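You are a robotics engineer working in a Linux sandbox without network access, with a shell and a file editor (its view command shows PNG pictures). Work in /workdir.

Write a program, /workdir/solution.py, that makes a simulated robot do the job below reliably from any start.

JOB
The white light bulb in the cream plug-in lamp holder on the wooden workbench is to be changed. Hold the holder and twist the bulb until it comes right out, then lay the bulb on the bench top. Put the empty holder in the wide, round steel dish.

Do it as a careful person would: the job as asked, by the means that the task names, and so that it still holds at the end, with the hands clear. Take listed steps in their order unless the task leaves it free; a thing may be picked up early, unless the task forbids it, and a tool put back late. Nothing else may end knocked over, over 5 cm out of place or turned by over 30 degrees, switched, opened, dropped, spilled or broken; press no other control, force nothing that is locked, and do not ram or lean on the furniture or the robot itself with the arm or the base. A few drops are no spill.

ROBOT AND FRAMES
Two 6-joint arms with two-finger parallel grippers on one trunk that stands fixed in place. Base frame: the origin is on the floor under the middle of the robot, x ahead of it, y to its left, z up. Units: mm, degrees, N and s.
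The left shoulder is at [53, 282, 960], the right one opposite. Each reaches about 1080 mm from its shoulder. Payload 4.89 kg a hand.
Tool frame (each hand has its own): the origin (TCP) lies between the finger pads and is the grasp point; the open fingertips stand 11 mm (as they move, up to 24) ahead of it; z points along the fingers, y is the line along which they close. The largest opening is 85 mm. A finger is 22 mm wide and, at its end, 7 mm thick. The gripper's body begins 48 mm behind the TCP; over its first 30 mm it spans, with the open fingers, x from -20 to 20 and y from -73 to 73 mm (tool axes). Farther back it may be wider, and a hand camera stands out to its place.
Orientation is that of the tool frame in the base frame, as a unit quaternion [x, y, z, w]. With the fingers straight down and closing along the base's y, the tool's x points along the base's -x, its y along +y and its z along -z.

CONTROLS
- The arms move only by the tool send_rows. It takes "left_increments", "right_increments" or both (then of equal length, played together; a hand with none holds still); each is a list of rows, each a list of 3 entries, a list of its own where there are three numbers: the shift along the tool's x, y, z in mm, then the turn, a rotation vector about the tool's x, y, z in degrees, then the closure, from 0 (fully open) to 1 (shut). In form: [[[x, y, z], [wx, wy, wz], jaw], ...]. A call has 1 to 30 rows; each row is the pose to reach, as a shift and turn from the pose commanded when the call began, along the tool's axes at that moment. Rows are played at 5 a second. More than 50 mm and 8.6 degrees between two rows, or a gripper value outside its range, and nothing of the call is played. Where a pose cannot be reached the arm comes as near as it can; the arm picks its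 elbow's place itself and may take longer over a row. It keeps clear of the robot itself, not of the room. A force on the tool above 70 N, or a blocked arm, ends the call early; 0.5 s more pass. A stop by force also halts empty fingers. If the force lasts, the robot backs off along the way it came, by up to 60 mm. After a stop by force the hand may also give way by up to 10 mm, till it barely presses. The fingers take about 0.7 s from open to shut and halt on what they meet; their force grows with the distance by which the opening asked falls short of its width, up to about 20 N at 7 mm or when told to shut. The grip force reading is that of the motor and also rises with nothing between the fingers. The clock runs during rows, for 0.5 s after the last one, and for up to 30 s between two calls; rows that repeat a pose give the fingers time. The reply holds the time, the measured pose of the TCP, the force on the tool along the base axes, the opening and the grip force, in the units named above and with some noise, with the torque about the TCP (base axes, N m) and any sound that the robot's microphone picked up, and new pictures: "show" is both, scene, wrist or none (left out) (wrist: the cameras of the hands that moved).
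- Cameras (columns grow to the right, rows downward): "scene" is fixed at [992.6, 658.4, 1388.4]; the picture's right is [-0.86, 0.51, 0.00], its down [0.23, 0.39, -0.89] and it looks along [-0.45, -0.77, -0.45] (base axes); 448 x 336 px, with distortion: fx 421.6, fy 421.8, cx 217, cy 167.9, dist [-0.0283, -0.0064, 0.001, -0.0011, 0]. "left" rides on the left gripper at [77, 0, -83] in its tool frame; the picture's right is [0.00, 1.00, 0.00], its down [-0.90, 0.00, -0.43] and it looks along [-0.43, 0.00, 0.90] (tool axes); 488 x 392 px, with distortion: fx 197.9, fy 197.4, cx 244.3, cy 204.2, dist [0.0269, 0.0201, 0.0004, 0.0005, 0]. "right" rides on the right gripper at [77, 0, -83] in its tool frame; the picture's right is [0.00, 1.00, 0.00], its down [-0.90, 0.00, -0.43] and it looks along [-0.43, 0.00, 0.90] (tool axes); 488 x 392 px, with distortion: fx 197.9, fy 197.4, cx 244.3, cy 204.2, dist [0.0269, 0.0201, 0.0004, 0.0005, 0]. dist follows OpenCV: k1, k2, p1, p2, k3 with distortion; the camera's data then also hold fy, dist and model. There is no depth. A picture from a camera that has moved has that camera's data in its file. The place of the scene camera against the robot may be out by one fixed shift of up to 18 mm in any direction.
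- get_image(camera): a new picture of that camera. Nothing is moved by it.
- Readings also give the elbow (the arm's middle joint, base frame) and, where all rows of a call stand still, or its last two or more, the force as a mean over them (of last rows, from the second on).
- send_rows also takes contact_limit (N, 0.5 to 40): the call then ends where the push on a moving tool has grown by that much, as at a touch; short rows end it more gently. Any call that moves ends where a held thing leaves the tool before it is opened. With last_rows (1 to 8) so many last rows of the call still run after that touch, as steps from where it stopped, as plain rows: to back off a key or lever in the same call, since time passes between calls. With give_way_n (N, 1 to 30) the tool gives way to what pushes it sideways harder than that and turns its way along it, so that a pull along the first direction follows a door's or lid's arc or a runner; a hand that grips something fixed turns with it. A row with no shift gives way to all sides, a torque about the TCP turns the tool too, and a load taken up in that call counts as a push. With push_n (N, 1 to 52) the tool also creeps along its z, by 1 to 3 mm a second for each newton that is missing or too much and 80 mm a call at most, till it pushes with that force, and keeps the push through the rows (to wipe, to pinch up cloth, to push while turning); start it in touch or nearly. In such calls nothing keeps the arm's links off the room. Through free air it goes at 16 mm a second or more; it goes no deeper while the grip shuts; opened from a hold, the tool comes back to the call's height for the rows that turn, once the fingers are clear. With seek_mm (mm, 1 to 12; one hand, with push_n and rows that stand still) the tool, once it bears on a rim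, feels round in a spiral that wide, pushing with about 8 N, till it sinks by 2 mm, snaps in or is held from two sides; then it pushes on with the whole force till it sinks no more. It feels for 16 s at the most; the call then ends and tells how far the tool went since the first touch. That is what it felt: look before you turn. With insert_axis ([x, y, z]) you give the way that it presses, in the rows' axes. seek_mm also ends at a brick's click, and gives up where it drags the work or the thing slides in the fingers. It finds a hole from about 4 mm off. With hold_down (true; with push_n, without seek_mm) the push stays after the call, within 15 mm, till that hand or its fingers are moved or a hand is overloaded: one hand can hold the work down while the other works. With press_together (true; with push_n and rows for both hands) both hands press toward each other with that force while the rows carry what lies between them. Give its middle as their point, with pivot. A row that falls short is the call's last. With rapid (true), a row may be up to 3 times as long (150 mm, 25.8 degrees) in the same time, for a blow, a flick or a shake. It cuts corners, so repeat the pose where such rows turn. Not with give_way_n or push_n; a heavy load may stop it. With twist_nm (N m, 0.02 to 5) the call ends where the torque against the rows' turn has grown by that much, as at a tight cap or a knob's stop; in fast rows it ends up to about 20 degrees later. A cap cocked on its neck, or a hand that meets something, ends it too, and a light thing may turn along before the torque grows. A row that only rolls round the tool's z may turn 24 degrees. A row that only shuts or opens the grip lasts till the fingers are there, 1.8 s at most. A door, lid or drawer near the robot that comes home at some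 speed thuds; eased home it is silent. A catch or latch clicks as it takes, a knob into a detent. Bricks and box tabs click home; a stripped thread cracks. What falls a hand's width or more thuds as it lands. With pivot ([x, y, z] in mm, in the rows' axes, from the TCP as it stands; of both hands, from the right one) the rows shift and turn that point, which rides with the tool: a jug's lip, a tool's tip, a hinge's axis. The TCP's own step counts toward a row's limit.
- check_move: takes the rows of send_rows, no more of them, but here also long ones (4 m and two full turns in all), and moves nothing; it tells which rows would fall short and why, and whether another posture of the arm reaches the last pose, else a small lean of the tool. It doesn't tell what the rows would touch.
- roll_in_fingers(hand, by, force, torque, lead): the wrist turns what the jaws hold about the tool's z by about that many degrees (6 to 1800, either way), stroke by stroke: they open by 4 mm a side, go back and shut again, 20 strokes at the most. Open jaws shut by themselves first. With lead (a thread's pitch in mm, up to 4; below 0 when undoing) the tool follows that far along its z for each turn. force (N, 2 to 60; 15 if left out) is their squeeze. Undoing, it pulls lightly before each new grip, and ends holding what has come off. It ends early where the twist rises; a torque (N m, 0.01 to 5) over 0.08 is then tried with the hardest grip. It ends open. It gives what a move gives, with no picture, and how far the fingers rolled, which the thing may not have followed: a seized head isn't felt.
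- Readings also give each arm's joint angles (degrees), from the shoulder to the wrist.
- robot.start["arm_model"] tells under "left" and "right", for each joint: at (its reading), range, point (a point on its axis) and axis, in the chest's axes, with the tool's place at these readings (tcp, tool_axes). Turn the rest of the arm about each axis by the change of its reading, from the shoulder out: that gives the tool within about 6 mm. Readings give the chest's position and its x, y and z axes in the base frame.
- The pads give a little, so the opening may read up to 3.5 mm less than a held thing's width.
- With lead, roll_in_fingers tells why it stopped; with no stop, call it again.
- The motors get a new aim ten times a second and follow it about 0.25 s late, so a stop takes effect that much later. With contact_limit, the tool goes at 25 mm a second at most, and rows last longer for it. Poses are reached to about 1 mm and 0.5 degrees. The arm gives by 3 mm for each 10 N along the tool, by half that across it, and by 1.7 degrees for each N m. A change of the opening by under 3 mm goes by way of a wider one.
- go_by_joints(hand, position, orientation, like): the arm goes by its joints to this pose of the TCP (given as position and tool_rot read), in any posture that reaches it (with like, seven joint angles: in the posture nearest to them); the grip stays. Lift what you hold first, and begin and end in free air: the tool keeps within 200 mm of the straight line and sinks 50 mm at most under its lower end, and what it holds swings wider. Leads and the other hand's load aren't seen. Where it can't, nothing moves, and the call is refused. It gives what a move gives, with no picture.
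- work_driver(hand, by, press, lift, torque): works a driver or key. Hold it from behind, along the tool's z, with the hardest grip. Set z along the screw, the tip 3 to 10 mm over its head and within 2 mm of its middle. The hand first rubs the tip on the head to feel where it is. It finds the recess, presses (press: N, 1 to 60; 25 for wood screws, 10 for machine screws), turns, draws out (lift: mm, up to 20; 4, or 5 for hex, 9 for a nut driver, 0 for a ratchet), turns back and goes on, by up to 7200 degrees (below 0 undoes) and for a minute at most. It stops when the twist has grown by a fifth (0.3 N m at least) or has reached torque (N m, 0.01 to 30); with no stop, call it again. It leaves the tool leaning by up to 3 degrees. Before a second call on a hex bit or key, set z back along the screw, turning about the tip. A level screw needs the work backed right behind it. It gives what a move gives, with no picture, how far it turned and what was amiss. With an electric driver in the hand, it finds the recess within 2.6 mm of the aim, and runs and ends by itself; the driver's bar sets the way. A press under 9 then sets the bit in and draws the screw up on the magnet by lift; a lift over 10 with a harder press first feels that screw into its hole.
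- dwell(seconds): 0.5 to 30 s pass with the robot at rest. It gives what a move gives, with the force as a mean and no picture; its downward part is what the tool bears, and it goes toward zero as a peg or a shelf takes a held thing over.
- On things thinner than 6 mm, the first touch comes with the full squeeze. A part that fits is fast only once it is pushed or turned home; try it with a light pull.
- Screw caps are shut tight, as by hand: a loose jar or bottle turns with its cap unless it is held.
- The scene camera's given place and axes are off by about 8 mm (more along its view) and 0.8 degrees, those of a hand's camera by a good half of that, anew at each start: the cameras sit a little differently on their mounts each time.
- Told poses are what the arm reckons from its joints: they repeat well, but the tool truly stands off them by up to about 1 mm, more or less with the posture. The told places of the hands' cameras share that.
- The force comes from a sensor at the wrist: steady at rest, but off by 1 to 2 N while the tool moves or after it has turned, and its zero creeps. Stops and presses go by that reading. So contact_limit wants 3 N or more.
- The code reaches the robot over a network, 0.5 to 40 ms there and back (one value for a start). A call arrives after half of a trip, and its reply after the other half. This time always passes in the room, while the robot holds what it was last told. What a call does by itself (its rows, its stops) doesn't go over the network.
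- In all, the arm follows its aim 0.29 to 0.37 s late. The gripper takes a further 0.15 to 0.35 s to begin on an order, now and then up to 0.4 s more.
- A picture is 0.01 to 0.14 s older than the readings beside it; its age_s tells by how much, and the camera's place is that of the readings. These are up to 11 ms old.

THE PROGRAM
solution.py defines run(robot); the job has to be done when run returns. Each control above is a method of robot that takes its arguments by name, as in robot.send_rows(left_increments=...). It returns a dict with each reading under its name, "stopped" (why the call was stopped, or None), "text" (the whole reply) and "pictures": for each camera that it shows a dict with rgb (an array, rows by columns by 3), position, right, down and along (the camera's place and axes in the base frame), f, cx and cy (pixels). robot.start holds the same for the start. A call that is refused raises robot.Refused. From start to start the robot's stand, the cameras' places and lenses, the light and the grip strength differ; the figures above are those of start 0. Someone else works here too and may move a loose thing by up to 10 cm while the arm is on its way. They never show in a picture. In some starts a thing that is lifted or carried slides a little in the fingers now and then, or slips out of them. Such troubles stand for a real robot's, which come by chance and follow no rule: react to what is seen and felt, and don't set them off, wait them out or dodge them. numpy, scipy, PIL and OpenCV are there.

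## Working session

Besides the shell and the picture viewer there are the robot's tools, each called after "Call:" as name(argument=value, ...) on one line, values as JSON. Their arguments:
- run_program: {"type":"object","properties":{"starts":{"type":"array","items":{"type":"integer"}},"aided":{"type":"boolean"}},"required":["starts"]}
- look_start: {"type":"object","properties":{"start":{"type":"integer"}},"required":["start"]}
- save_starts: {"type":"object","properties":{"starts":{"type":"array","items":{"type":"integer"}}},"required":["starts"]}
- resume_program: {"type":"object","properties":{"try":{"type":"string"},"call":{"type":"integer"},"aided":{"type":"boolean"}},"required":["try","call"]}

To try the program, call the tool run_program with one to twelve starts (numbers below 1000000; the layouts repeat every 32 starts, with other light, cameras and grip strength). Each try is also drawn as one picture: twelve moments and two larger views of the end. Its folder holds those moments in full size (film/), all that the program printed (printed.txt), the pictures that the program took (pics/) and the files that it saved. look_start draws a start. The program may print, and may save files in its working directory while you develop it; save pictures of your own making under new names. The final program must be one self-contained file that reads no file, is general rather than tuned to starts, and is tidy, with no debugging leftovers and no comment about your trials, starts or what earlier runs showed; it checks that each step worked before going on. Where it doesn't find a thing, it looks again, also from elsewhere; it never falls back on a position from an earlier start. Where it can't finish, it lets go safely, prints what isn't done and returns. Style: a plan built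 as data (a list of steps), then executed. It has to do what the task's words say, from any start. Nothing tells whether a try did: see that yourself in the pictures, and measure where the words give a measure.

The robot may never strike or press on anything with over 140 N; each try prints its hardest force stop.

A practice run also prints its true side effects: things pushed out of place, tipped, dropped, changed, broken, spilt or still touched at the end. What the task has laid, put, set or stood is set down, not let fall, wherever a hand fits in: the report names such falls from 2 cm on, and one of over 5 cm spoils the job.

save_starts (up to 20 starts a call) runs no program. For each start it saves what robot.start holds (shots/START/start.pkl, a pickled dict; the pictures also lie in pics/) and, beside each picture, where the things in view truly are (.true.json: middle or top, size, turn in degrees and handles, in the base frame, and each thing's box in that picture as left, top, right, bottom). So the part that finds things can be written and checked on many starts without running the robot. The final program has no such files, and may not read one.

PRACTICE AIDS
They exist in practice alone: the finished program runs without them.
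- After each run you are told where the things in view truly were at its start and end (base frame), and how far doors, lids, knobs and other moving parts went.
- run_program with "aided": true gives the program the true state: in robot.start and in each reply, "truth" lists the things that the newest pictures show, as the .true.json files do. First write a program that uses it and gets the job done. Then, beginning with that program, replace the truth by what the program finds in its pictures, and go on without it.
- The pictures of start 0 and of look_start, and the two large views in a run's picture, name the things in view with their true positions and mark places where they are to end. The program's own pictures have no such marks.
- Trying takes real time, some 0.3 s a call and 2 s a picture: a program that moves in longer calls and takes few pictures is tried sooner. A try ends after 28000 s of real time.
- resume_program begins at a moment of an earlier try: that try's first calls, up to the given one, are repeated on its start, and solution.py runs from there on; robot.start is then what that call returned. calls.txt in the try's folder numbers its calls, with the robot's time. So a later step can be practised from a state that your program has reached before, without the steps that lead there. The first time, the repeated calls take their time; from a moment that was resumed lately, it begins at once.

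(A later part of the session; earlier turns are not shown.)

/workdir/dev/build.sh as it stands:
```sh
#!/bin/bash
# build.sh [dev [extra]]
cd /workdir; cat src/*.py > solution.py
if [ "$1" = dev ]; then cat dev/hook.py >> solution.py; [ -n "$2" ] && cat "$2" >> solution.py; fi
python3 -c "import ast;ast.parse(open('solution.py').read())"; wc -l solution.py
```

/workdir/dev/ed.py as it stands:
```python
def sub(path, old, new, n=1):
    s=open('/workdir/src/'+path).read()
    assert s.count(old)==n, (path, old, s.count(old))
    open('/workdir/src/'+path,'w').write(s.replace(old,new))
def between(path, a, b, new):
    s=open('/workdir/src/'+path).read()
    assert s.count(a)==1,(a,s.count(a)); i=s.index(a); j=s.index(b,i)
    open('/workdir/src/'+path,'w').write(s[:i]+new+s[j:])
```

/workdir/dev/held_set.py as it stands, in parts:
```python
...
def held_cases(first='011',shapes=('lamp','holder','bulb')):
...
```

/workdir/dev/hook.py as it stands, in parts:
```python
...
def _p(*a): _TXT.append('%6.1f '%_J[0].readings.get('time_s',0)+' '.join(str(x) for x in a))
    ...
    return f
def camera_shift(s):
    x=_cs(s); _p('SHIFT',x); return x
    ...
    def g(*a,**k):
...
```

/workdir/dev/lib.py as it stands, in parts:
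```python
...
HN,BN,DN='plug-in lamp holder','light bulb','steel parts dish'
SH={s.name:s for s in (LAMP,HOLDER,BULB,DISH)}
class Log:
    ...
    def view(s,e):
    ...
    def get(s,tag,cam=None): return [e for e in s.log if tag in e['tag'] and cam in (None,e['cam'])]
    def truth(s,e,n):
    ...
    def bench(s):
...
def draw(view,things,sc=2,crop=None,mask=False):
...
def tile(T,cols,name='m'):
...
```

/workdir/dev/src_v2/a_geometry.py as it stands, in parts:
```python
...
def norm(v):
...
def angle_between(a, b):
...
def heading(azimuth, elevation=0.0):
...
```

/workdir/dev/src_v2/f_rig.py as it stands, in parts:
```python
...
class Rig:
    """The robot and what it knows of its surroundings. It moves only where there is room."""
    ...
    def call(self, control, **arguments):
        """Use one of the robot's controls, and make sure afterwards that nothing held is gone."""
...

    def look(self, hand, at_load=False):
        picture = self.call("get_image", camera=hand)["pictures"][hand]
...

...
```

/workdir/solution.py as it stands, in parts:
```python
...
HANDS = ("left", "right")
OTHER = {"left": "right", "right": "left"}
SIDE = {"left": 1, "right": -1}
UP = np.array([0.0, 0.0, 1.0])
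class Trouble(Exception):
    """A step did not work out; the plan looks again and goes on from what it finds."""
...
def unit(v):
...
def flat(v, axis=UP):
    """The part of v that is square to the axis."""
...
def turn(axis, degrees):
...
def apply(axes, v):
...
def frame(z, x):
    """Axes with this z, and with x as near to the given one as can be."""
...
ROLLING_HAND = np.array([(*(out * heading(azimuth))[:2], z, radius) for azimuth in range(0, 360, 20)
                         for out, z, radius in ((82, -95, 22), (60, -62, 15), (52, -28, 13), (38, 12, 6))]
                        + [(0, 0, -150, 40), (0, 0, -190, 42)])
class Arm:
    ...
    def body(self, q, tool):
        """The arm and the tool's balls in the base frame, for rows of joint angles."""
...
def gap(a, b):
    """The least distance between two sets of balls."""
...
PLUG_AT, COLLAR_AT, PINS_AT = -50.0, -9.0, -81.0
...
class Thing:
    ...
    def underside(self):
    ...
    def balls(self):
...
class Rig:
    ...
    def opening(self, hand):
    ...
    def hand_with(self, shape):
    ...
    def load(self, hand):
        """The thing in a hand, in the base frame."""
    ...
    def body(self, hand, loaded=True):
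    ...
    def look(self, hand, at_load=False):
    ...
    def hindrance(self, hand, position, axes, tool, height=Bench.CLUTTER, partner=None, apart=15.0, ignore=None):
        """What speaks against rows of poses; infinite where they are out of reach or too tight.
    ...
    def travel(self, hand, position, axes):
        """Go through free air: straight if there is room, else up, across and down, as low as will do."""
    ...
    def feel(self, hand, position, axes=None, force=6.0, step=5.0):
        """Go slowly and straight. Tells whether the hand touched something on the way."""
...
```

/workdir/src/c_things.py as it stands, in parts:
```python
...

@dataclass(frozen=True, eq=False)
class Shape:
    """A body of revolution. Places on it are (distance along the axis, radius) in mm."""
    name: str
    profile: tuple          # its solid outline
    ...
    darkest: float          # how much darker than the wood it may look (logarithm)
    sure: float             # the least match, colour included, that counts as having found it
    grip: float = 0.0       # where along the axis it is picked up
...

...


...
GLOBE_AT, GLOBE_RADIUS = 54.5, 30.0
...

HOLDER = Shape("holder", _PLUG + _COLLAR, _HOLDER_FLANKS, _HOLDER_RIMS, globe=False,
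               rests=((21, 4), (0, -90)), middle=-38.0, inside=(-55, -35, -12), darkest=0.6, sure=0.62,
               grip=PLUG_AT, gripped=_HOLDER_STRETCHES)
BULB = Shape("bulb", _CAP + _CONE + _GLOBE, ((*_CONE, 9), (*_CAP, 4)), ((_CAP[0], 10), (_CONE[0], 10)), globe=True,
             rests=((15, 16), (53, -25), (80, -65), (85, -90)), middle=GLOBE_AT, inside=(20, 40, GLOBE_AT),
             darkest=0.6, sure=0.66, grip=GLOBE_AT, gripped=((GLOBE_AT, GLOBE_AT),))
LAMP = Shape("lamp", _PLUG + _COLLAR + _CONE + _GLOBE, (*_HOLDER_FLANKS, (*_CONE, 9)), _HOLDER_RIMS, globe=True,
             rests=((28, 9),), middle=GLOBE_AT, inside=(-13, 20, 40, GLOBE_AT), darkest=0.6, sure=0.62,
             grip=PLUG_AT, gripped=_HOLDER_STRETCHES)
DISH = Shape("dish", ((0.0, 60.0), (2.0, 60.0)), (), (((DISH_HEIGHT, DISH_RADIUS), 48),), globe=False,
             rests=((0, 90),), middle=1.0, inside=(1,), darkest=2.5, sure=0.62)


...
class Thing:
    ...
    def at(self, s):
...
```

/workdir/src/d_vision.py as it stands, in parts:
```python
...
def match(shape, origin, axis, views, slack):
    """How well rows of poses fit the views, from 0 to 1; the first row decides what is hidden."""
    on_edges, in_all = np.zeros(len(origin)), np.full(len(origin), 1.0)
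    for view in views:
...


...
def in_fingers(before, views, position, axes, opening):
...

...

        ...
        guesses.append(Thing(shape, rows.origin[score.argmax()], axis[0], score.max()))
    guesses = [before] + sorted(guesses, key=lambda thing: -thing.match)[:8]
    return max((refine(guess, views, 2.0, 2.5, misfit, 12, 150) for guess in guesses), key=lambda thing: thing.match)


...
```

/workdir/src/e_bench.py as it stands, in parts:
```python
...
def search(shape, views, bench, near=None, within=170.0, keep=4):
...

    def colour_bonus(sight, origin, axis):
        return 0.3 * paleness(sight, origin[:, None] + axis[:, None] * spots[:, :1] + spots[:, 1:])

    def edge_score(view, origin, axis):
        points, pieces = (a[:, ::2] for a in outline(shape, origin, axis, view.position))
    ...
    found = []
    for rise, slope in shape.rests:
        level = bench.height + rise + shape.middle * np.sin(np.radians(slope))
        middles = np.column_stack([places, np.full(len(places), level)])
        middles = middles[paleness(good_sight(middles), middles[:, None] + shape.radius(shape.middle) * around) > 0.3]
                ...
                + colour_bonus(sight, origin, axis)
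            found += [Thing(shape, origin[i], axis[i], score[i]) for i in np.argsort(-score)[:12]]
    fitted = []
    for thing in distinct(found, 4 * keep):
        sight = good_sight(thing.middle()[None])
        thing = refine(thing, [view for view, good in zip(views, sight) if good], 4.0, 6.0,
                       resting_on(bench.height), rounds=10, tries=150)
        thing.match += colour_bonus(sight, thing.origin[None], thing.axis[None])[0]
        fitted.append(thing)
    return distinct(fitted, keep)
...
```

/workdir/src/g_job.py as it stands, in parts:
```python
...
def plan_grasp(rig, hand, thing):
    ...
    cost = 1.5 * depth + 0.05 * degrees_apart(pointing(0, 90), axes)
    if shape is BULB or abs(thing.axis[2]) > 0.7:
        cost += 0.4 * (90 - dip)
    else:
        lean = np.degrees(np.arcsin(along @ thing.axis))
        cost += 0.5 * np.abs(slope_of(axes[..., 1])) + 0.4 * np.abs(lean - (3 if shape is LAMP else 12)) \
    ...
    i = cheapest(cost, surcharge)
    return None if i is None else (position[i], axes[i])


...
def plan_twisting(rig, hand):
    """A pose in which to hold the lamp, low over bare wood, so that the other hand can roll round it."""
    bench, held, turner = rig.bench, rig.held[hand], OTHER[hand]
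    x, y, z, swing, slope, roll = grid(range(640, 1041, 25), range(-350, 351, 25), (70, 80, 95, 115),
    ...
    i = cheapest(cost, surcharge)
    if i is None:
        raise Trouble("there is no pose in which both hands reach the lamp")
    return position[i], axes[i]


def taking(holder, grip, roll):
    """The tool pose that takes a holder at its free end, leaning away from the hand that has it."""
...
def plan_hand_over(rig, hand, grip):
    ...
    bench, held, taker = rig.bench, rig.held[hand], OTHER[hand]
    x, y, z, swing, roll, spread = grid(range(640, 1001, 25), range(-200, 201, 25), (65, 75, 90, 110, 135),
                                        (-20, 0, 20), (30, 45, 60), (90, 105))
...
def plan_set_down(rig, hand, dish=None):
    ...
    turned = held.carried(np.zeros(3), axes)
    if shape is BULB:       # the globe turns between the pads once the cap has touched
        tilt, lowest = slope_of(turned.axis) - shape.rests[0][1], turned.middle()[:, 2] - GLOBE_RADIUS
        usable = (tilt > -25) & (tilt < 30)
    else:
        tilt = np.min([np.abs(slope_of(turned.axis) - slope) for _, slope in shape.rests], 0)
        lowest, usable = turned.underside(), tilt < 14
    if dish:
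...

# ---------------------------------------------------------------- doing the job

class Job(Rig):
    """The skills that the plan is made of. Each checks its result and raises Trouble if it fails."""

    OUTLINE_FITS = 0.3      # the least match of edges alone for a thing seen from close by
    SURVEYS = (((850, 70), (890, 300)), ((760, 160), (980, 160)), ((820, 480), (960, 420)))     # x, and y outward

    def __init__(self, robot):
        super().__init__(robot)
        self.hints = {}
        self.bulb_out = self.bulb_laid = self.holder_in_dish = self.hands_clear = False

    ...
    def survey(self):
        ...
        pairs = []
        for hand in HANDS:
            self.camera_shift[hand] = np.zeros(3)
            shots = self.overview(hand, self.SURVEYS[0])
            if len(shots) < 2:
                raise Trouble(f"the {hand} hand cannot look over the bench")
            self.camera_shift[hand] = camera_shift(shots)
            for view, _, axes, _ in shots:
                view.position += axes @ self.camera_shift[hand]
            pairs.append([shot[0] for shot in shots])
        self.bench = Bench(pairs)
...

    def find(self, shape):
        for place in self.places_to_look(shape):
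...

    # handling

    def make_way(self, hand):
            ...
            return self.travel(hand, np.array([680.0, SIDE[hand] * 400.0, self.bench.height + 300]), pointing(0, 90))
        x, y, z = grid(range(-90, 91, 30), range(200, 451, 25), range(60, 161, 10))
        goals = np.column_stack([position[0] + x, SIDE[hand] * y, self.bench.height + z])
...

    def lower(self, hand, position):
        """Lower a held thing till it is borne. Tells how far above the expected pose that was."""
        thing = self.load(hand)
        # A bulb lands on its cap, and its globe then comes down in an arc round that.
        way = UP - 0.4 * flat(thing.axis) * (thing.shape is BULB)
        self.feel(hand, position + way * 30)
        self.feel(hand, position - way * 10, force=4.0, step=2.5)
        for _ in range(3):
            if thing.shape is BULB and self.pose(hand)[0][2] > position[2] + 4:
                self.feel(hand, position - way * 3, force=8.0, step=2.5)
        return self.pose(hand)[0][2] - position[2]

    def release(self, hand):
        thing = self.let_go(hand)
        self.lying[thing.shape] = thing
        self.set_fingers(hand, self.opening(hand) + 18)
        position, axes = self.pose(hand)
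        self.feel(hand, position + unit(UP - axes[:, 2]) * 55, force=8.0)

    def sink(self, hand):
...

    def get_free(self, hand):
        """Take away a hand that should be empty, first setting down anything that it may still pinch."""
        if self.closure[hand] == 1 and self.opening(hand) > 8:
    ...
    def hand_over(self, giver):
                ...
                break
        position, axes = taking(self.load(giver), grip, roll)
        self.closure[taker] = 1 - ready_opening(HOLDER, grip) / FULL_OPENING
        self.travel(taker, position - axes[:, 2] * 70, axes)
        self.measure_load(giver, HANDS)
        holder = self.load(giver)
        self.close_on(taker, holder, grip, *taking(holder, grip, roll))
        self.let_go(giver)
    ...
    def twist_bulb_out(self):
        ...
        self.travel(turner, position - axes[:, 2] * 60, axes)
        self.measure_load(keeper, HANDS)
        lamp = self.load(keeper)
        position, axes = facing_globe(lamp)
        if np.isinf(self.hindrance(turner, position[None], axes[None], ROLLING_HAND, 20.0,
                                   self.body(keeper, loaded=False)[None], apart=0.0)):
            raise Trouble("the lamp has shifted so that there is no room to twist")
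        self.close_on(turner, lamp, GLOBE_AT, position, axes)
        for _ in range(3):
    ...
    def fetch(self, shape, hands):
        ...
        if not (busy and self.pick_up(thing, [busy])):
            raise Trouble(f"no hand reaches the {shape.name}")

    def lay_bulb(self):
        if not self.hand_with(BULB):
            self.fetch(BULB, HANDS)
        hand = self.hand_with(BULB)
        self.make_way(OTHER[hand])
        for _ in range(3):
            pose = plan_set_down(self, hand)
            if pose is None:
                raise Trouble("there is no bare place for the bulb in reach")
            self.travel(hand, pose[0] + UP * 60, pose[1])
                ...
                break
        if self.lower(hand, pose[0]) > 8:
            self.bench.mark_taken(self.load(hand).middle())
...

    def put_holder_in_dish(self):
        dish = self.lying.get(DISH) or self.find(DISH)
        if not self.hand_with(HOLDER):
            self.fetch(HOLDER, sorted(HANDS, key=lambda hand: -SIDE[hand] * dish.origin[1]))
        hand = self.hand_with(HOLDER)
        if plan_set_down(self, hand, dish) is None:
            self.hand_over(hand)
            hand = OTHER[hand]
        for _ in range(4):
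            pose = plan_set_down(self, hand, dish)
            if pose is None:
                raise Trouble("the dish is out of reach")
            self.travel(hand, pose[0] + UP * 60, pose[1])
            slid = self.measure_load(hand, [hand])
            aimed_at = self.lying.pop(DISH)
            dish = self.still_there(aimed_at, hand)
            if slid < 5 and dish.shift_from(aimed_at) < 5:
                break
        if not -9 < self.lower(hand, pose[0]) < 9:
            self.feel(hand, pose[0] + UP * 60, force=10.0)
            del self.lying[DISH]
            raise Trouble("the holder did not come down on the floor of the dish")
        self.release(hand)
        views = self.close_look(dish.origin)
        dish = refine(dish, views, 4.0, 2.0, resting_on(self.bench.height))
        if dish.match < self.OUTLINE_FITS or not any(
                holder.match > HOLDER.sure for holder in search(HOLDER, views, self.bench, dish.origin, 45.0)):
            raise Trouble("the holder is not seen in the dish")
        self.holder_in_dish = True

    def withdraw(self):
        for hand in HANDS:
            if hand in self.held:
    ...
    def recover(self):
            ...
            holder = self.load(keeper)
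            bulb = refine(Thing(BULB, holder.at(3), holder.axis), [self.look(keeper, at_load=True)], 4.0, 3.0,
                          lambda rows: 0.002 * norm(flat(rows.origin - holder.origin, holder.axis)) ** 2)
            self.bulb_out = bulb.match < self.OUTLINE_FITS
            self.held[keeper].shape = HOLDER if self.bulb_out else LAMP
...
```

```bash
cd /workdir/dev && cat > t9.py <<'EOF'
exec(open('/workdir/dev/lib.py').read())
import os,re
rng=np.random.default_rng(0); out={}
for run in sorted(os.listdir('/workdir/runs')):
    if run<'011': continue
    L=Log(run); lines=open(f'/workdir/runs/{run}/full.txt').read().split('\n'); H=L.d['bench'][0]
    for k,l in enumerate(lines):
        if 'PIC' in l and 'still_there' in l:
            e=L.log[int(l.split('PIC')[1].split()[0])]
            m=re.search(r'FIT (\w+) m=(\S+) at \[(.*?)\] az (\S+) sl (\S+)(?: err \[(.*?)\])?',lines[k+1]); sh=SH[m[1]]
            ax=heading(float(m[4]),float(m[5])); s={'dish':21.,'bulb':35.}.get(m[1],-40.); t=Thing(sh,np.array(m[3].split(),float)-ax*s,ax)
            good=norm(np.array(m[6].split(),float))<8; v=L.view(e)
            f=refine(t,[v],5.,5.,resting_on(H)); out.setdefault((m[1],'true' if good else 'false'),[]).append(f.match)
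            if good:
              for d in (15,30,60):
                u=Thing(sh,t.origin+heading(rng.uniform(0,360))*d,ax); g=refine(u,[v],5.,5.,resting_on(H))
                out.setdefault((m[1],'moved, found' if g.shift_from(f)<5 else 'moved, wrong'),[]).append(g.match)
np.set_printoptions(precision=2)
for k in sorted(out): print(k,len(out[k]),np.percentile(out[k],[0,10,50,90,100]))
EOF
python3 t9.py
```

```text
('dish', 'moved, found') 29 [0.63 0.69 0.76 0.82 1.01]
('dish', 'moved, wrong') 28 [0.11 0.13 0.21 0.37 0.4 ]
('dish', 'true') 19 [0.63 0.69 0.76 0.82 0.98]
('holder', 'false') 22 [0.28 0.3  0.39 0.41 0.43]
('holder', 'moved, found') 4 [0.53 0.53 0.58 0.64 0.65]
('holder', 'moved, wrong') 8 [0.14 0.14 0.21 0.3  0.46]
('holder', 'true') 4 [0.53 0.53 0.58 0.64 0.65]
('lamp', 'moved, found') 49 [0.61 0.67 0.71 0.75 0.83]
('lamp', 'moved, wrong') 71 [0.09 0.15 0.2  0.27 0.61]
('lamp', 'true') 40 [0.62 0.68 0.71 0.75 0.83]
```

```bash
cd /workdir/dev && cat > t10.py <<'EOF'
exec(open('/workdir/dev/held_set.py').read())
T=[]
for c in held_cases(shapes=('bulb',)):
    if c['name'] not in ('18/14','38/20','22/14','21/24'): continue
    v=c['L'].view(c['e']); t=c['truth']; P,A=c['pose']
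    f=in_fingers(c['prior'],[v],P,A,c['opening']); g=refine(t,[v],2.,1.,lambda r:0.02*angle_between(r.axis,t.axis))
    print(c['name'],f.match,g.match,g.seen_from(P,A).middle(),c['opening'])
    for x in (f,g):
        im=draw(v,[x],1.0,mask=True); T.append(im[60:,60:430])
tile(T,4)
EOF
python3 t10.py
```

```text
18/14 0.34537184973986507 0.5251221497526521 [ -1.5  -0.8 -10.1] 58.3
21/24 0.6246749097046428 0.6079255256769517 [ 0.5 -0.1  0. ] 59.1
22/14 0.634254462886559 0.6370579926383149 [-2.8 -0.5 -4.6] 58.7
38/20 0.48896971020317614 0.4682297701141196 [-1.9 -0.5  5.5] 59.2
```

View /workdir/dev/m.png

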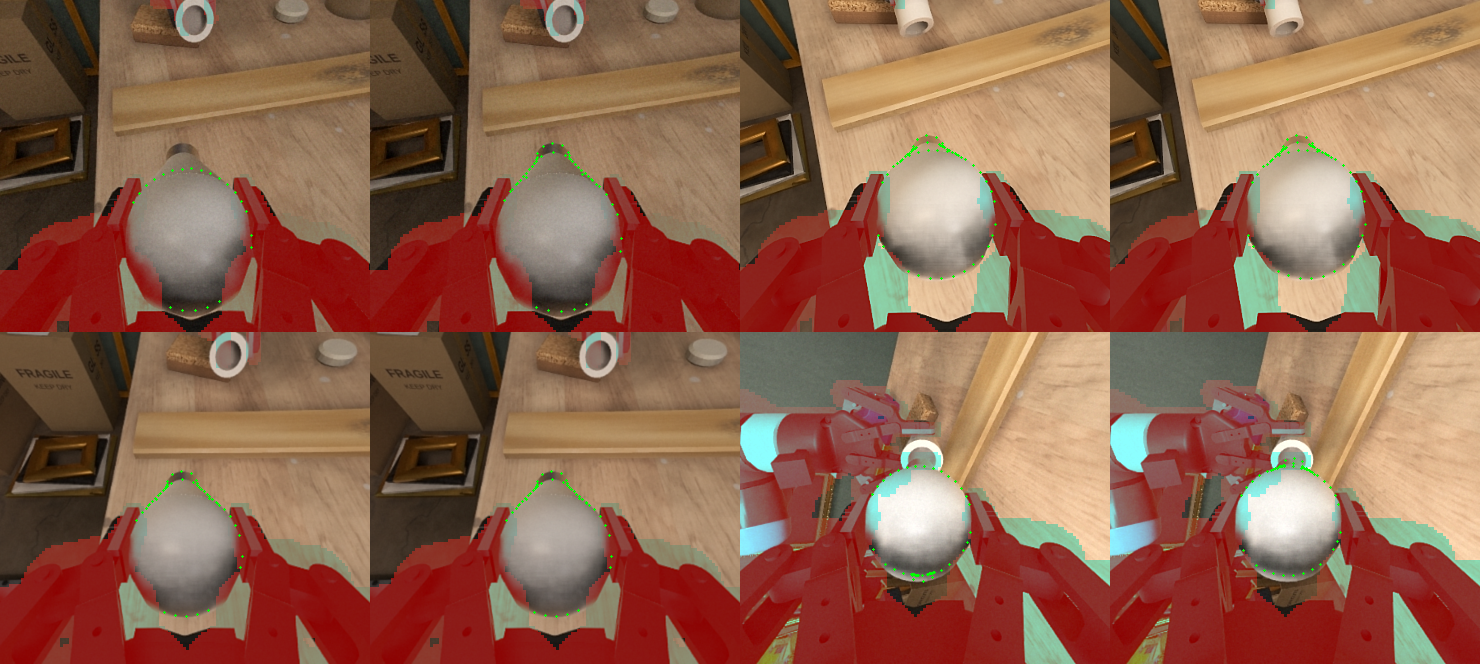

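```bash
cd /workdir/dev && python3 - <<'EOF'
from ed import *
f='d_vision.py'
sub(f,'''    guesses = [before] + sorted(guesses, key=lambda thing: -thing.match)[:8]
''','''    guesses = [before, guesses[len(guesses) // 2]] + sorted(guesses, key=lambda thing: -thing.match)[:7]
''')
sub(f,'''    """How well rows of poses fit the views, from 0 to 1; the first row decides what is hidden."""
''','''    """How well rows of poses fit the views, from 0 to about 1; the more outline shows, the better.

    The first row decides what is hidden.
    """
''')
f='c_things.py'
between(f,'''HOLDER = Shape(''','''

@dataclass
class Thing''','''HOLDER = Shape("holder", _PLUG + _COLLAR, _HOLDER_FLANKS, _HOLDER_RIMS, globe=False,
               rests=((21, 4), (0, -90)), middle=-38.0, inside=(-55, -35, -12), darkest=1.2, colour=0.1, sure=0.52,
               grip=PLUG_AT, gripped=_HOLDER_STRETCHES)
BULB = Shape("bulb", _CAP + _CONE + _GLOBE, ((*_CONE, 9), (*_CAP, 4)), ((_CAP[0], 10), (_CONE[0], 10)), globe=True,
             rests=((15, 16), (53, -25), (80, -65), (85, -90)), middle=GLOBE_AT, inside=(20, 40, GLOBE_AT),
             darkest=0.7, colour=0.3, sure=0.72, grip=GLOBE_AT, gripped=((GLOBE_AT, GLOBE_AT),))
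LAMP = Shape("lamp", _PLUG + _COLLAR + _CONE + _GLOBE, (*_HOLDER_FLANKS, (*_CONE, 9)), _HOLDER_RIMS, globe=True,
             rests=((28, 9),), middle=GLOBE_AT, inside=(-13, 20, 40, GLOBE_AT), darkest=0.7, colour=0.3, sure=0.74,
             grip=PLUG_AT, gripped=_HOLDER_STRETCHES)
DISH = Shape("dish", ((0.0, 60.0), (2.0, 60.0)), (), (((DISH_HEIGHT, DISH_RADIUS), 48),), globe=False,
             rests=((0, 90),), middle=1.0, inside=(1,), darkest=2.5, colour=0.3, sure=0.72)
''')
sub(f,'''    sure: float ''','''    colour: float           # how much its being paler than the wood adds to a match
    sure: float ''')
f='e_bench.py'
between(f,'''    def colour_bonus(''','''    def edge_score(''','''    def colour_bonus(sight, origin, axis):
        return shape.colour * paleness(sight, origin[:, None] + axis[:, None] * spots[:, :1] + spots[:, 1:])

''')
sub(f,'''    for rise, slope in shape.rests:
        level = bench.height + rise + shape.middle * np.sin(np.radians(slope))
''','''    for (rise, slope), under in product(shape.rests, (0,) if near is None else (0, DISH_FLOOR)):
        level = bench.height + under + rise + shape.middle * np.sin(np.radians(slope))
''')
sub(f,'''    for thing in distinct(found, 4 * keep):
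''','''    for thing in distinct(found, 6 * keep):
''')
sub(f,'''        thing.match += colour_bonus(sight, thing.origin[None], thing.axis[None])[0]
''','''        thing.match += colour_bonus(sight, thing.origin[None], thing.axis[None])[0] - 0.08 * (sight.sum() < 2)
''')
sub(f,'''            found += [Thing(shape, origin[i], axis[i], score[i]) for i in np.argsort(-score)[:12]]
''','''            found += [Thing(shape, origin[i], axis[i], score[i]) for i in np.argsort(-score)[:12] if sight[:, i].any()]
''')
EOF
cat > t11.py <<'EOF'
exec(open('/workdir/dev/lib.py').read())
for run in sys.argv[1:]:
    L=Log(run); B=L.bench(); E=L.log; i=0; k=0; o=[]
    while i<len(E)-1 and k<7:
        if 'close_look' in E[i]['tag'] and E[i+1]['tag']==E[i]['tag'] and 'take_lamp' not in E[i]['tag'] and 'lay_bulb' not in E[i]['tag']:
            V=[L.view(E[i]),L.view(E[i+1])]; near=np.mean([v.position+(v.axes@np.array([0,-0.236,1.0]))*240/1.027 for v in V],0); tr=L.truth(E[i+1],HN); t0=time.time()
            F=search(HOLDER,V,B,near)[:3]; k+=1
            o.append('%d(%s): '%(i,'-' if tr is None else '%.0f'%norm((tr-near)[:2]))+' '.join('%.2f%s'%(f.match,'*' if tr is not None and norm(f.at(-40.)-tr)<6 else '') for f in F)); i+=1
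        i+=1
    print(run,'%.1fs'%(time.time()-t0),' | '.join(o))
EOF
(python3 t11.py 013_start21 013_start22 012_start16 013_start38 012_start14 012_start15 012_start17 013_start20 > /tmp/a.txt &  python3 t11.py 013_start36 013_start42 011_start13 012_start18 013_start32 > /tmp/b.txt; wait); cat /tmp/a.txt /tmp/b.txt
```

```text
013_start21 1.6s 28(21): 0.60* 0.35 0.32
013_start22 1.6s 23(5): 0.64* 0.50 0.35 | 30(12): 0.60* 0.38 0.34
012_start16 2.7s 27(4): 0.65* 0.45 0.44
013_start38 2.9s 32(8): 0.60* 0.52 0.50
012_start14 2.7s 23(4): 0.63* 0.52 0.51
012_start15 2.2s 23(1): 0.61* 0.51 0.45
012_start17 1.9s 23(3): 0.62* 0.48 0.43
013_start20 3.0s 26(4): 0.66* 0.50 0.50
013_start36 2.1s 24(3): 0.49 0.40 0.40 | 26(3): 0.59* 0.49 0.40 | 30(137): 0.68* 0.50 0.46 | 32(1): 0.60* 0.48 0.42 | 36(138): 0.69* 0.49 0.46 | 38(2): 0.48 0.36 0.33 | 42(138): 0.68* 0.47 0.42
013_start42 2.7s 24(6): 0.48 0.45 0.45 | 30(4): 0.54* 0.48 0.46 | 32(2): 0.55* 0.46 0.46 | 36(142): 0.74* 0.51 0.44 | 39(272): 0.39 0.38 0.38 | 42(166): 0.62* 0.48 0.47 | 45(275): 0.39 0.39 0.38
011_start13 2.3s 28(1): 0.65* 0.51 0.49
012_start18 2.7s 25(1): 0.59* 0.46 0.45
013_start32 2.3s 23(6): 0.54* 0.53 0.52
```

```bash
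cd /workdir/dev && python3 - <<'EOF'
from ed import *
f='g_job.py'
sub(f,'''    if shape is BULB or abs(thing.axis[2]) > 0.7:
        cost += 0.4 * (90 - dip)
    else:
''','''    if shape is BULB:
        cost += 0.4 * (90 - dip)
    elif abs(thing.axis[2]) > 0.7:      # a standing holder is taken aslant, so that it can be laid flat
        cost += 0.8 * np.abs(dip - 50) + 25 * (side < 0)
    else:
''')
sub(f,'''    """A pose in which to hold the lamp, low over bare wood, so that the other hand can roll round it."""
''','''    """A pose that holds the lamp low over bare wood, with room for the other hand to roll; or None."""
''')
sub(f,'''    if i is None:
        raise Trouble("there is no pose in which both hands reach the lamp")
    return position[i], axes[i]
''','''    return None if i is None else (position[i], axes[i])
''')
between(f,'''def taking(holder''','''    x, y, z, swing, roll, spread''','''def free_end(held):
    """Where another hand can take a holder that one hand has."""
    return COLLAR_AT if norm(held.at(COLLAR_AT)) > norm(held.at(PLUG_AT)) else PLUG_AT


def taking(holder, grip, roll):
    """The tool pose that takes a holder at its free end, leaning away from the hand that has it."""
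    square = unit(flat(apply(turn(holder.axis, roll), -UP), holder.axis))
    along = unit(square + holder.axis * np.tan(np.radians(-25 if grip == COLLAR_AT else 25)))
    return holder.at(grip) - along * 6, frame(along, holder.axis)


def plan_hand_over(rig, hand):
    """The pose in which a hand offers the holder, and the roll at which the other takes it; or None."""
    bench, held, taker = rig.bench, rig.held[hand], OTHER[hand]
    grip = free_end(held)
''')
sub(f,'''    if i is None:
        raise Trouble("there is no pose in which the hands can pass the holder")
    return position[i], axes[i], other_roll[i]
''','''    return None if i is None else (position[i], axes[i], other_roll[i])
''')
sub(f,'''    OUTLINE_FITS = 0.3      # the least match of edges alone for a thing seen from close by
''','''    FITS_LYING, FITS_HELD = 0.46, 0.33      # the least match of edges alone for a thing seen from close by
''')
sub(f,'''        self.hints = {}
''','''        self.hints = {}         # shape: where the survey seemed to show it
        self.ruled_out = []     # what was taken for a thing, but did not bear a closer look
''')
between(f,'''    def find(self, shape):''','''    # handling''','''    def could_be(self, thing):
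        """Whether a find is neither ruled out nor a part of something else."""
        others = [other.balls() for shape, other in self.lying.items() if shape not in (thing.shape, DISH)]
        return all(gap(thing.balls(), balls) > -10 for balls in others) \\
            and all(other.shape is not thing.shape or other.shift_from(thing) > 8 for other in self.ruled_out)

    def find(self, shape):
        self.lying.pop(shape, None)
        for place in self.places_to_look(shape):
            views = self.close_look(place)
            for thing in search(shape, views, self.bench, place) if views else ():
                if thing.match > shape.sure and self.could_be(thing):
                    self.lying[shape], self.last_seen[shape] = thing, thing.middle()
                    return thing
        self.ruled_out.clear()
        raise Trouble(f"the {shape.name} is nowhere to be seen")

    def still_there(self, thing, hand):
        """A fresh, close measure of a thing that should be lying where it was seen."""
        view = self.look(hand)
        seen = max((refine(thing, [view], mm, mm, resting_on(self.bench.height)) for mm in (2.5, 5.0)),
                   key=lambda fit: fit.match)
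        if seen.match < self.FITS_LYING:
            self.ruled_out.append(self.lying.pop(thing.shape))
            raise Trouble(f"the {thing.shape.name} is not where it was seen")
        self.lying[thing.shape], self.last_seen[thing.shape] = seen, seen.middle()
        return seen

    def measure_load(self, hand, cameras):
        """See how a thing sits in a hand now, as it may slide there. Tells how far it has shifted."""
        views = [self.look(camera, at_load=True) for camera in cameras]
        before, pose = self.load(hand), self.pose(hand)
        seen = in_fingers(before, views, *pose, self.opening(hand))
        if seen.match < self.FITS_HELD:
            self.take_anew(hand)
        self.held[hand] = seen.seen_from(*pose)
        return seen.shift_from(before)

''')
between(f,'''    def lower(self''','''    def release(''','''    def lower(self, hand, position):
        """Lower a held thing till it is borne. Tells how far above the expected pose that was."""
        thing = self.load(hand)
        if thing.shape is not BULB:
            if not self.feel(hand, position + UP * 30):
                self.feel(hand, position - UP * 25, force=4.0, step=2.5)
            return self.pose(hand)[0][2] - position[2]
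        # A bulb lands on its cap, and its globe then comes down in an arc round that.
        way = UP - 0.4 * flat(thing.axis)
        self.feel(hand, position + way * 30)
        self.feel(hand, position - way * 10, force=4.0, step=2.5)
        for _ in range(3):
            here = self.pose(hand)[0]
            if here[2] > position[2] + 4:
                self.feel(hand, here - (UP + 0.6 * unit(flat(thing.axis))) * (here[2] - position[2] + 3),
                          force=8.0, step=2.5)
        return self.pose(hand)[0][2] - position[2]

''')
between(f,'''    def get_free(self''','''        """Take away a hand''','''    def take_anew(self, hand):
        """Set down a thing that sits badly in the fingers; the plan will pick it up again."""
        name = self.held[hand].shape.name
        if OTHER[hand] not in self.held:
            self.get_free(OTHER[hand])
        self.put_aside(hand)
        raise Trouble(f"the {name} sat badly in the {hand} hand and has been set down")

    def bring(self, hand, plan, above=0.0):
        """Carry a thing to where a plan wants it, planning again as long as it slides on the way."""
        for _ in range(4):
            pose = plan(self, hand) or self.take_anew(hand)
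            self.travel(hand, pose[0] + UP * above, pose[1])
            if self.measure_load(hand, [hand]) < 9:
                break
        return pose

    def get_free(self, hand):
''')
between(f,'''        for _ in range(3):
            held = self.held[giver]''','''        position, axes = taking(self.load(giver), grip, roll)''','''        roll = self.bring(giver, plan_hand_over)[2]
        grip = free_end(self.held[giver])
''')
sub(f,'''        self.measure_load(giver, HANDS)
        holder = self.load(giver)
''','''        if self.measure_load(giver, HANDS) > 15:
            raise Trouble("the holder has slid while the other hand came")
        holder = self.load(giver)
''')
sub(f,'''        for _ in range(3):
            self.travel(keeper, *plan_twisting(self, keeper))
            if self.measure_load(keeper, [keeper]) < 5:
                break
''','''        self.bring(keeper, plan_twisting)
''')
sub(f,'''        self.measure_load(keeper, HANDS)
        lamp = self.load(keeper)
        position, axes = facing_globe(lamp)
        if np.isinf(self.hindrance(turner, position[None], axes[None], ROLLING_HAND, 20.0,
                                   self.body(keeper, loaded=False)[None], apart=0.0)):
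            raise Trouble("the lamp has shifted so that there is no room to twist")
''','''        slid = self.measure_load(keeper, HANDS)
        lamp = self.load(keeper)
        position, axes = facing_globe(lamp)
        if slid > 15 or np.isinf(self.hindrance(turner, position[None], axes[None], ROLLING_HAND, 20.0,
                                                self.body(keeper, loaded=False)[None], apart=0.0)):
            raise Trouble("the lamp has slid while the other hand came")
''')
sub(f,'''        for hand in HANDS:
            self.measure_load(hand, [hand])

    def fetch(self, shape, hands):
        """Find a loose part and pick it up, freeing the other hand for it if need be."""
        for hand in list(self.held):
            self.make_way(hand)
        thing = self.find(shape)
''','''        self.measure_load(keeper, HANDS)

    def fetch(self, thing, hands):
        """Pick up a loose part, freeing the other hand for it if need be."""
''')
sub(f,'''            raise Trouble(f"no hand reaches the {shape.name}")
''','''            self.ruled_out.append(thing)
            raise Trouble(f"no hand reaches the {thing.shape.name}")
''')
between(f,'''    def lay_bulb(self):''','''        if self.lower(hand, pose[0]) > 8:''','''    def lay_bulb(self):
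        if not self.hand_with(BULB):
            for hand in list(self.held):
                self.make_way(hand)
            self.fetch(self.find(BULB), HANDS)
        hand = self.hand_with(BULB)
        self.make_way(OTHER[hand])
        pose = self.bring(hand, plan_set_down, above=60.0)
''')
between(f,'''    def put_holder_in_dish(self):''','''    def withdraw(self):''','''    def put_holder_in_dish(self):
        if DISH not in self.lying:
            self.find(DISH)
        if not self.hand_with(HOLDER):
            holder = self.find(HOLDER)
            self.holder_in_dish = lies_in(holder, self.lying[DISH])
            if self.holder_in_dish:
                return
            self.fetch(holder, sorted(HANDS, key=lambda hand: -SIDE[hand] * self.lying[DISH].origin[1]))
        hand = self.hand_with(HOLDER)
        if plan_into_dish(self, hand) is None and SIDE[hand] * self.lying[DISH].origin[1] < 0:
            self.hand_over(hand)
            hand = OTHER[hand]
        for _ in range(3):
            pose, aimed_at = self.bring(hand, plan_into_dish, above=60.0), self.lying[DISH]
            if self.still_there(aimed_at, hand).shift_from(aimed_at) < 5:
                break
        if not -20 < self.lower(hand, pose[0]) < 15:
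            self.feel(hand, pose[0] + UP * 60, force=10.0)
            del self.lying[DISH]
            raise Trouble("the holder did not come down on the floor of the dish")
        self.release(hand)
        views = self.close_look(self.lying[DISH].origin)
        dish = refine(self.lying[DISH], views, 4.0, 2.0, resting_on(self.bench.height))
        self.holder_in_dish = dish.match > self.FITS_LYING and any(
            holder.match > self.FITS_LYING and lies_in(holder, dish)
            for holder in search(HOLDER, views, self.bench, dish.origin, 45.0))
        if not self.holder_in_dish:
            del self.lying[DISH]
            raise Trouble("the holder is not seen in the dish")

''')
sub(f,'''self.bulb_out = bulb.match < self.OUTLINE_FITS''','''self.bulb_out = bulb.match < self.FITS_HELD''')
sub(f,'''

# ---------------------------------------------------------------- doing the job
''','''

def plan_into_dish(rig, hand):
    return plan_set_down(rig, hand, rig.lying[DISH])


def lies_in(holder, dish):
    return norm(flat(holder.middle() - dish.origin)) < DISH_RADIUS - 30 \\
        and holder.underside() < dish.origin[2] + DISH_FLOOR + 8


# ---------------------------------------------------------------- doing the job
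''')
sub('hook.py' if False else f,'XXXX','',0)
EOF
sed -i 's/^def camera_shift(s):/_inf=in_fingers\ndef in_fingers(*a):\n    _in[0]=1; f=_inf(*a); _in[0]=0; _p("FIT",_err(f),"shift %.0f"%f.shift_from(a[0])); return f\ndef camera_shift(s):/' hook.py; cd ..; dev/build.sh dev; python3 -m pyflakes solution.py 2>&1 | head
```

```text
1518 solution.py
python3.13: No module named pyflakes
```

```bash
cd /workdir/dev && python3 - <<'EOF'
from ed import *
f='f_rig.py'
between(f,'''    def look(self''','''    # room''','''    def look(self, hand, at_load_of=None):
        """A picture from a hand's camera. What is held counts as being in the way, unless it is looked at."""
        picture = self.call("get_image", camera=hand)["pictures"][hand]
        return View(picture, self.pose(hand)[1] @ self.camera_shift[hand],
                    np.vstack([self.body(each, each != at_load_of) for each in HANDS]))

''')
f='g_job.py'
sub(f,"self.look(camera, at_load=True)","self.look(camera, at_load_of=hand)")
sub(f,"self.look(keeper, at_load=True)","self.look(keeper, at_load_of=keeper)")
sub(f,'''        self.lying.pop(shape, None)
        for place in''','''        self.lying.pop(shape, None)
        for hand in list(self.held):
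            self.make_way(hand)
        for place in''')
sub(f,'''            for hand in list(self.held):
                self.make_way(hand)
            self.fetch(self.find(BULB), HANDS)''','''            self.fetch(self.find(BULB), HANDS)''')
sub(f,"range(200, 451, 25), range(60, 161, 10))","range(200, 426, 25), range(60, 161, 10))")
EOF
cd ..; dev/build.sh dev
```

```text
1519 solution.py
```

Call:
run_program(starts=[21,22,36,38,42,23], aided=true)

```text
start 21: the program ran to its end; ended at 220 s after 75 calls; force stops 0; side effects: none; picture: runs/014_start21/film.png
truly, at the start (base frame, mm): plug-in lamp holder middle [923.0, 133.0, 901.0], turned 56.0 degrees; steel parts dish middle [880.0, -200.0, 901.0], turned 0.0 degrees
truly, at the end (base frame, mm): plug-in lamp holder middle [884.0, -205.0, 912.0], turned 97.0 degrees; steel parts dish middle [880.0, -200.0, 901.0], turned 0.0 degrees; order card middle [793.0, -350.0, 880.0], turned -96.0 degrees; order card middle [818.0, -510.0, 880.0], turned -86.0 degrees; sanding block middle [848.0, 510.0, 895.0], turned -20.0 degrees; light bulb middle [820.0, 237.0, 905.0], turned 113.0 degrees; rubber stamp middle [948.0, -510.0, 919.0], turned -85.0 degrees; ink pad middle [948.0, -380.0, 888.0], turned 0.0 degrees; bare pine moulding middle [963.0, 350.0, 888.0], turned 90.0 degrees; vice jaw middle [733.0, 770.0, 950.0], slid to -0.0 (shut 0.0, open 80.0); vice screw bar middle [658.0, 770.0, 926.0], turned to -0.0 degrees (shut 0.0, open 200.0)
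truly, parts that move: glass cleaner trigger turns from 0 (shut) to 20 (open) degrees: -0 at the start, -0 to -0 on the way, -0 at the end; parcel scale tare button slides from 0 (shut) to 2 (open) mm: -0 at the start, -0 to -0 on the way, -0 at the end; vice jaw slides from 0 (shut) to 80 (open) mm: -0 at the start, -0 to -0 on the way, -0 at the end; vice screw bar turns from 0 (shut) to 200 (open) degrees: -0 at the start, -0 to -0 on the way, -0 at the end
Done: the bulb lies on the bench top and the empty holder is in the dish.

start 22: the program ran to its end; ended at 220 s after 71 calls; force stops 0; side effects: none; picture: runs/014_start22/film.png
truly, at the start (base frame, mm): plug-in lamp holder middle [923.0, 133.0, 901.0], turned 56.0 degrees; steel parts dish middle [880.0, -200.0, 901.0], turned 0.0 degrees; pencil middle [773.0, 30.0, 884.0], turned -82.0 degrees; order card middle [793.0, -350.0, 880.0], turned -96.0 degrees
truly, at the end (base frame, mm): plug-in lamp holder middle [882.0, -198.0, 912.0], turned 78.0 degrees; steel parts dish middle [880.0, -200.0, 901.0], turned 0.0 degrees; order card middle [793.0, -350.0, 880.0], turned -96.0 degrees; order card middle [818.0, -510.0, 880.0], turned -86.0 degrees; sanding block middle [848.0, 510.0, 895.0], turned -20.0 degrees; light bulb middle [820.0, 232.0, 905.0], turned 113.0 degrees; ink pad middle [948.0, -380.0, 888.0], turned 0.0 degrees; rubber stamp middle [948.0, -510.0, 919.0], turned -85.0 degrees; bare pine moulding middle [963.0, 350.0, 888.0], turned 90.0 degrees; vice jaw middle [733.0, 770.0, 950.0], slid to -0.0 (shut 0.0, open 80.0); vice screw bar middle [658.0, 770.0, 926.0], turned to -0.0 degrees (shut 0.0, open 200.0)
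truly, parts that move: parcel scale tare button slides from 0 (shut) to 2 (open) mm: -0 at the start, -0 to -0 on the way, -0 at the end; vice jaw slides from 0 (shut) to 80 (open) mm: -0 at the start, -0 to -0 on the way, -0 at the end; vice screw bar turns from 0 (shut) to 200 (open) degrees: -0 at the start, -0 to -0 on the way, -0 at the end
Done: the bulb lies on the bench top and the empty holder is in the dish.

start 36: the program ran to its end; ended at 221 s after 72 calls; force stops 0; side effects: none; picture: runs/014_start36/film.png
truly, at the start (base frame, mm): plug-in lamp holder middle [973.0, 133.0, 901.0], turned 56.0 degrees; steel parts dish middle [930.0, -200.0, 901.0], turned 0.0 degrees; pencil middle [823.0, 30.0, 884.0], turned -82.0 degrees
truly, at the end (base frame, mm): plug-in lamp holder middle [933.0, -200.0, 912.0], turned 106.0 degrees; steel parts dish middle [930.0, -200.0, 901.0], turned 0.0 degrees; order card middle [843.0, -350.0, 880.0], turned -96.0 degrees; order card middle [868.0, -510.0, 880.0], turned -86.0 degrees; sanding block middle [898.0, 510.0, 895.0], turned -20.0 degrees; light bulb middle [887.0, 231.0, 905.0], turned 32.0 degrees; ink pad middle [998.0, -380.0, 888.0], turned 0.0 degrees; rubber stamp middle [998.0, -510.0, 919.0], turned -85.0 degrees; bare pine moulding middle [1013.0, 350.0, 888.0], turned 90.0 degrees; vice jaw middle [783.0, 770.0, 950.0], slid to -0.0 (shut 0.0, open 80.0); vice screw bar middle [708.0, 770.0, 926.0], turned to -0.0 degrees (shut 0.0, open 200.0)
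truly, parts that move: vice jaw slides from 0 (shut) to 80 (open) mm: -0 at the start, -0 to -0 on the way, -0 at the end; vice screw bar turns from 0 (shut) to 200 (open) degrees: -0 at the start, -0 to -0 on the way, -0 at the end; glass cleaner trigger turns from 0 (shut) to 20 (open) degrees: -0 at the start, -0 to -0 on the way, -0 at the end
Done: the bulb lies on the bench top and the empty holder is in the dish.

start 38: the program ran to its end; ended at 260 s after 91 calls; force stops 0; side effects: none; picture: runs/014_start38/film.png
truly, at the start (base frame, mm): plug-in lamp holder middle [873.0, 133.0, 901.0], turned 56.0 degrees; steel parts dish middle [830.0, -200.0, 901.0], turned 0.0 degrees; pencil middle [723.0, 30.0, 884.0], turned -82.0 degrees
truly, at the end (base frame, mm): plug-in lamp holder middle [829.0, -204.0, 912.0], turned 78.0 degrees; steel parts dish middle [830.0, -200.0, 901.0], turned 0.0 degrees; order card middle [743.0, -350.0, 880.0], turned -96.0 degrees; order card middle [768.0, -510.0, 880.0], turned -86.0 degrees; light bulb middle [776.0, 228.0, 905.0], turned 108.0 degrees; ink pad middle [898.0, -380.0, 888.0], turned 0.0 degrees; rubber stamp middle [898.0, -510.0, 919.0], turned -85.0 degrees
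truly, parts that move: right finishing bench drawer slides from 0 (shut) to 385 (open) mm: 0 at the start, 0 to 0 on the way, 0 at the end; parcel scale tare button slides from 0 (shut) to 2 (open) mm: -0 at the start, -0 to -0 on the way, -0 at the end; vice jaw slides from 0 (shut) to 80 (open) mm: -0 at the start, -0 to -0 on the way, -0 at the end
take the lamp by its holder: the lamp is gone from the left hand
recover: the left hand was stopped: stopped in row 1 (left hand): the held thing left the tool; the commanded pose is now the measured one
Done: the bulb lies on the bench top and the empty holder is in the dish.

start 42: the program ran to its end; ended at 281 s after 95 calls; force stops 0; side effects: none; picture: runs/014_start42/film.png
truly, at the start (base frame, mm): plug-in lamp holder middle [973.0, 133.0, 901.0], turned 56.0 degrees; steel parts dish middle [930.0, -200.0, 901.0], turned 0.0 degrees
truly, at the end (base frame, mm): plug-in lamp holder middle [930.0, -201.0, 912.0], turned 68.0 degrees; steel parts dish middle [930.0, -200.0, 901.0], turned 0.0 degrees; order card middle [843.0, -350.0, 880.0], turned -96.0 degrees; order card middle [868.0, -510.0, 880.0], turned -86.0 degrees; light bulb middle [887.0, 232.0, 905.0], turned -16.0 degrees; ink pad middle [998.0, -380.0, 888.0], turned 0.0 degrees; rubber stamp middle [998.0, -510.0, 919.0], turned -85.0 degrees; bare pine moulding middle [1013.0, 350.0, 888.0], turned 90.0 degrees
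truly, parts that move: glass cleaner trigger turns from 0 (shut) to 20 (open) degrees: -0 at the start, -0 to -0 on the way, -0 at the end; vice jaw slides from 0 (shut) to 80 (open) mm: -0 at the start, -0 to -0 on the way, -0 at the end; vice screw bar turns from 0 (shut) to 200 (open) degrees: -0 at the start, -0 to -0 on the way, -0 at the end
take the lamp by its holder: the lamp is gone from the left hand
Done: the bulb lies on the bench top and the empty holder is in the dish.

start 23: the program ran to its end; ended at 214 s after 71 calls; force stops 0; side effects: none; picture: runs/014_start23/film.png
truly, at the start (base frame, mm): plug-in lamp holder middle [923.0, 133.0, 901.0], turned 56.0 degrees; steel parts dish middle [880.0, -200.0, 901.0], turned 0.0 degrees
truly, at the end (base frame, mm): plug-in lamp holder middle [880.0, -203.0, 912.0], turned 87.0 degrees; steel parts dish middle [880.0, -200.0, 901.0], turned 0.0 degrees; order card middle [793.0, -350.0, 880.0], turned -96.0 degrees; order card middle [818.0, -510.0, 880.0], turned -86.0 degrees; sanding block middle [848.0, 510.0, 895.0], turned -20.0 degrees; light bulb middle [820.0, 234.0, 905.0], turned 112.0 degrees; ink pad middle [948.0, -380.0, 888.0], turned 0.0 degrees; rubber stamp middle [948.0, -510.0, 919.0], turned -85.0 degrees; bare pine moulding middle [963.0, 350.0, 888.0], turned 90.0 degrees; vice jaw middle [733.0, 770.0, 950.0], slid to -0.0 (shut 0.0, open 80.0); vice screw bar middle [658.0, 770.0, 926.0], turned to -0.0 degrees (shut 0.0, open 200.0)
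truly, parts that move: parcel scale tare button slides from 0 (shut) to 2 (open) mm: -0 at the start, -0 to -0 on the way, -0 at the end; glass cleaner trigger turns from 0 (shut) to 20 (open) degrees: -0 at the start, -0 to -0 on the way, -0 at the end; vice jaw slides from 0 (shut) to 80 (open) mm: -0 at the start, -0 to -0 on the way, -0 at the end; vice screw bar turns from 0 (shut) to 200 (open) degrees: -0 at the start, -0 to -0 on the way, -0 at the end
Done: the bulb lies on the bench top and the empty holder is in the dish.
```

```bash
cd /workdir && python3 - <<'EOF'
import pickle
keys={}
for s in range(34):
    d=pickle.load(open(f'shots/{s}/start.pkl','rb')); keys[s]=tuple(round(x) for x in d['left_position'])+tuple(round(x) for x in d['right_position'])
print(len(set(keys.values())))
open('dev/keys.py','w').write('_KEYS=%r\n'%keys)
EOF
cat > dev/inject_body.py <<'EOF'
# events: (tag that the call's stack must contain, control, how many such calls to skip, action, hand)
_EV=[]
def _drop(J,h):
    for c in (max(0,1-(J.opening(h)+16)/85),1.0):
        r=J.robot.send_rows(**{h+'_increments':[[[0,0,0],[0,0,0],c]]*3})
    J.readings.update(r)
def _do(J,act,arg):
    _p('INJECT',act,arg); print('inject',act,arg)
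    if act=='drop':
        h=J.hand_with({'b':BULB,'h':HOLDER,'l':LAMP}[arg])
        if h: _drop(J,h)
    if act=='dish':
        J.lying[DISH].origin=J.lying[DISH].origin+np.array(arg); J.last_seen[DISH]=J.lying[DISH].origin
_c1=Rig.call
def _c2(self,control,**a):
    tag='/'.join(f.name for f in _tb.extract_stack() if f.name in Job.__dict__ or f.name in('travel','feel','back_off','set_fingers'))
    if _EV and _EV[0][0] in tag and control[:3]==_EV[0][1]:
        if _EV[0][2]>0: _EV[0][2]-=1
        else:
            e=_EV.pop(0); _do(self,e[3],e[4])
    return _c1(self,control,**a)
Rig.call=_c2
_run2=run
def run(robot):
    k=np.array(list(robot.start['left_position'])+list(robot.start['right_position']))
    s=min(_KEYS,key=lambda s:np.abs(np.array(_KEYS[s])-k).sum())
    _EV[:]=[list(e) for e in _SCEN.get(s,[])]
    _run2(robot)
EOF
cat > dev/scen.py <<'EOF'
_SCEN={
 0:[('lay_bulb/make_way','sen',0,'drop','b'),('hand_over/close_on','sen',0,'drop','h')],
 1:[('lay_bulb/bring','sen',1,'drop','b'),('put_holder_in_dish/bring/measure_load','get',0,'drop','h')],
 2:[('lay_bulb/lower','sen',0,'drop','h'),('put_holder_in_dish/bring/travel','sen',0,'dish',[-60,70,0])],
 4:[('twist_bulb_out','rol',0,'drop','l'),('hand_over/make_way','sen',1,'drop','h')],
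 5:[('twist_bulb_out/back_off','sen',0,'drop','l')],
 6:[('lay_bulb/bring/measure_load','get',0,'drop','b'),('hand_over/bring/measure_load','get',0,'drop','h'),('put_holder_in_dish/make_way','sen',0,'dish',[30,-20,0])],
}
EOF
cat dev/keys.py dev/scen.py dev/inject_body.py > dev/inject.py; dev/build.sh dev dev/inject.py; python3 dev/t4.py | tail -6
```

```text
34
1556 solution.py
start21 8ll:3/-50/-12P 13rb:-93/53/2 14rb:-92/47/1 18lh:13/-56/-13 22rh:-26/-5/-7
start22 8ll:3/-53/-11P 13rb:-90/55/0 20rh:-24/-7/-6
start23 8ll:3/-52/-13P 13rb:-90/55/0 20rh:-25/-7/-7
start36 8ll:9/-53/-15P 13rb:-92/55/1 20rh:-24/-7/-7
start38 12ll:4/-52/-9P 17rb:-84/56/-2 18rb:-93/52/2 21lh:11/-60/-11 25rh:-25/-5/-8
start42 16ll:1/-49/-16P 20lh:-118/-21/0 21rb:-92/57/1 25lh:2/-50/-16 28rh:-26/-7/-6
```

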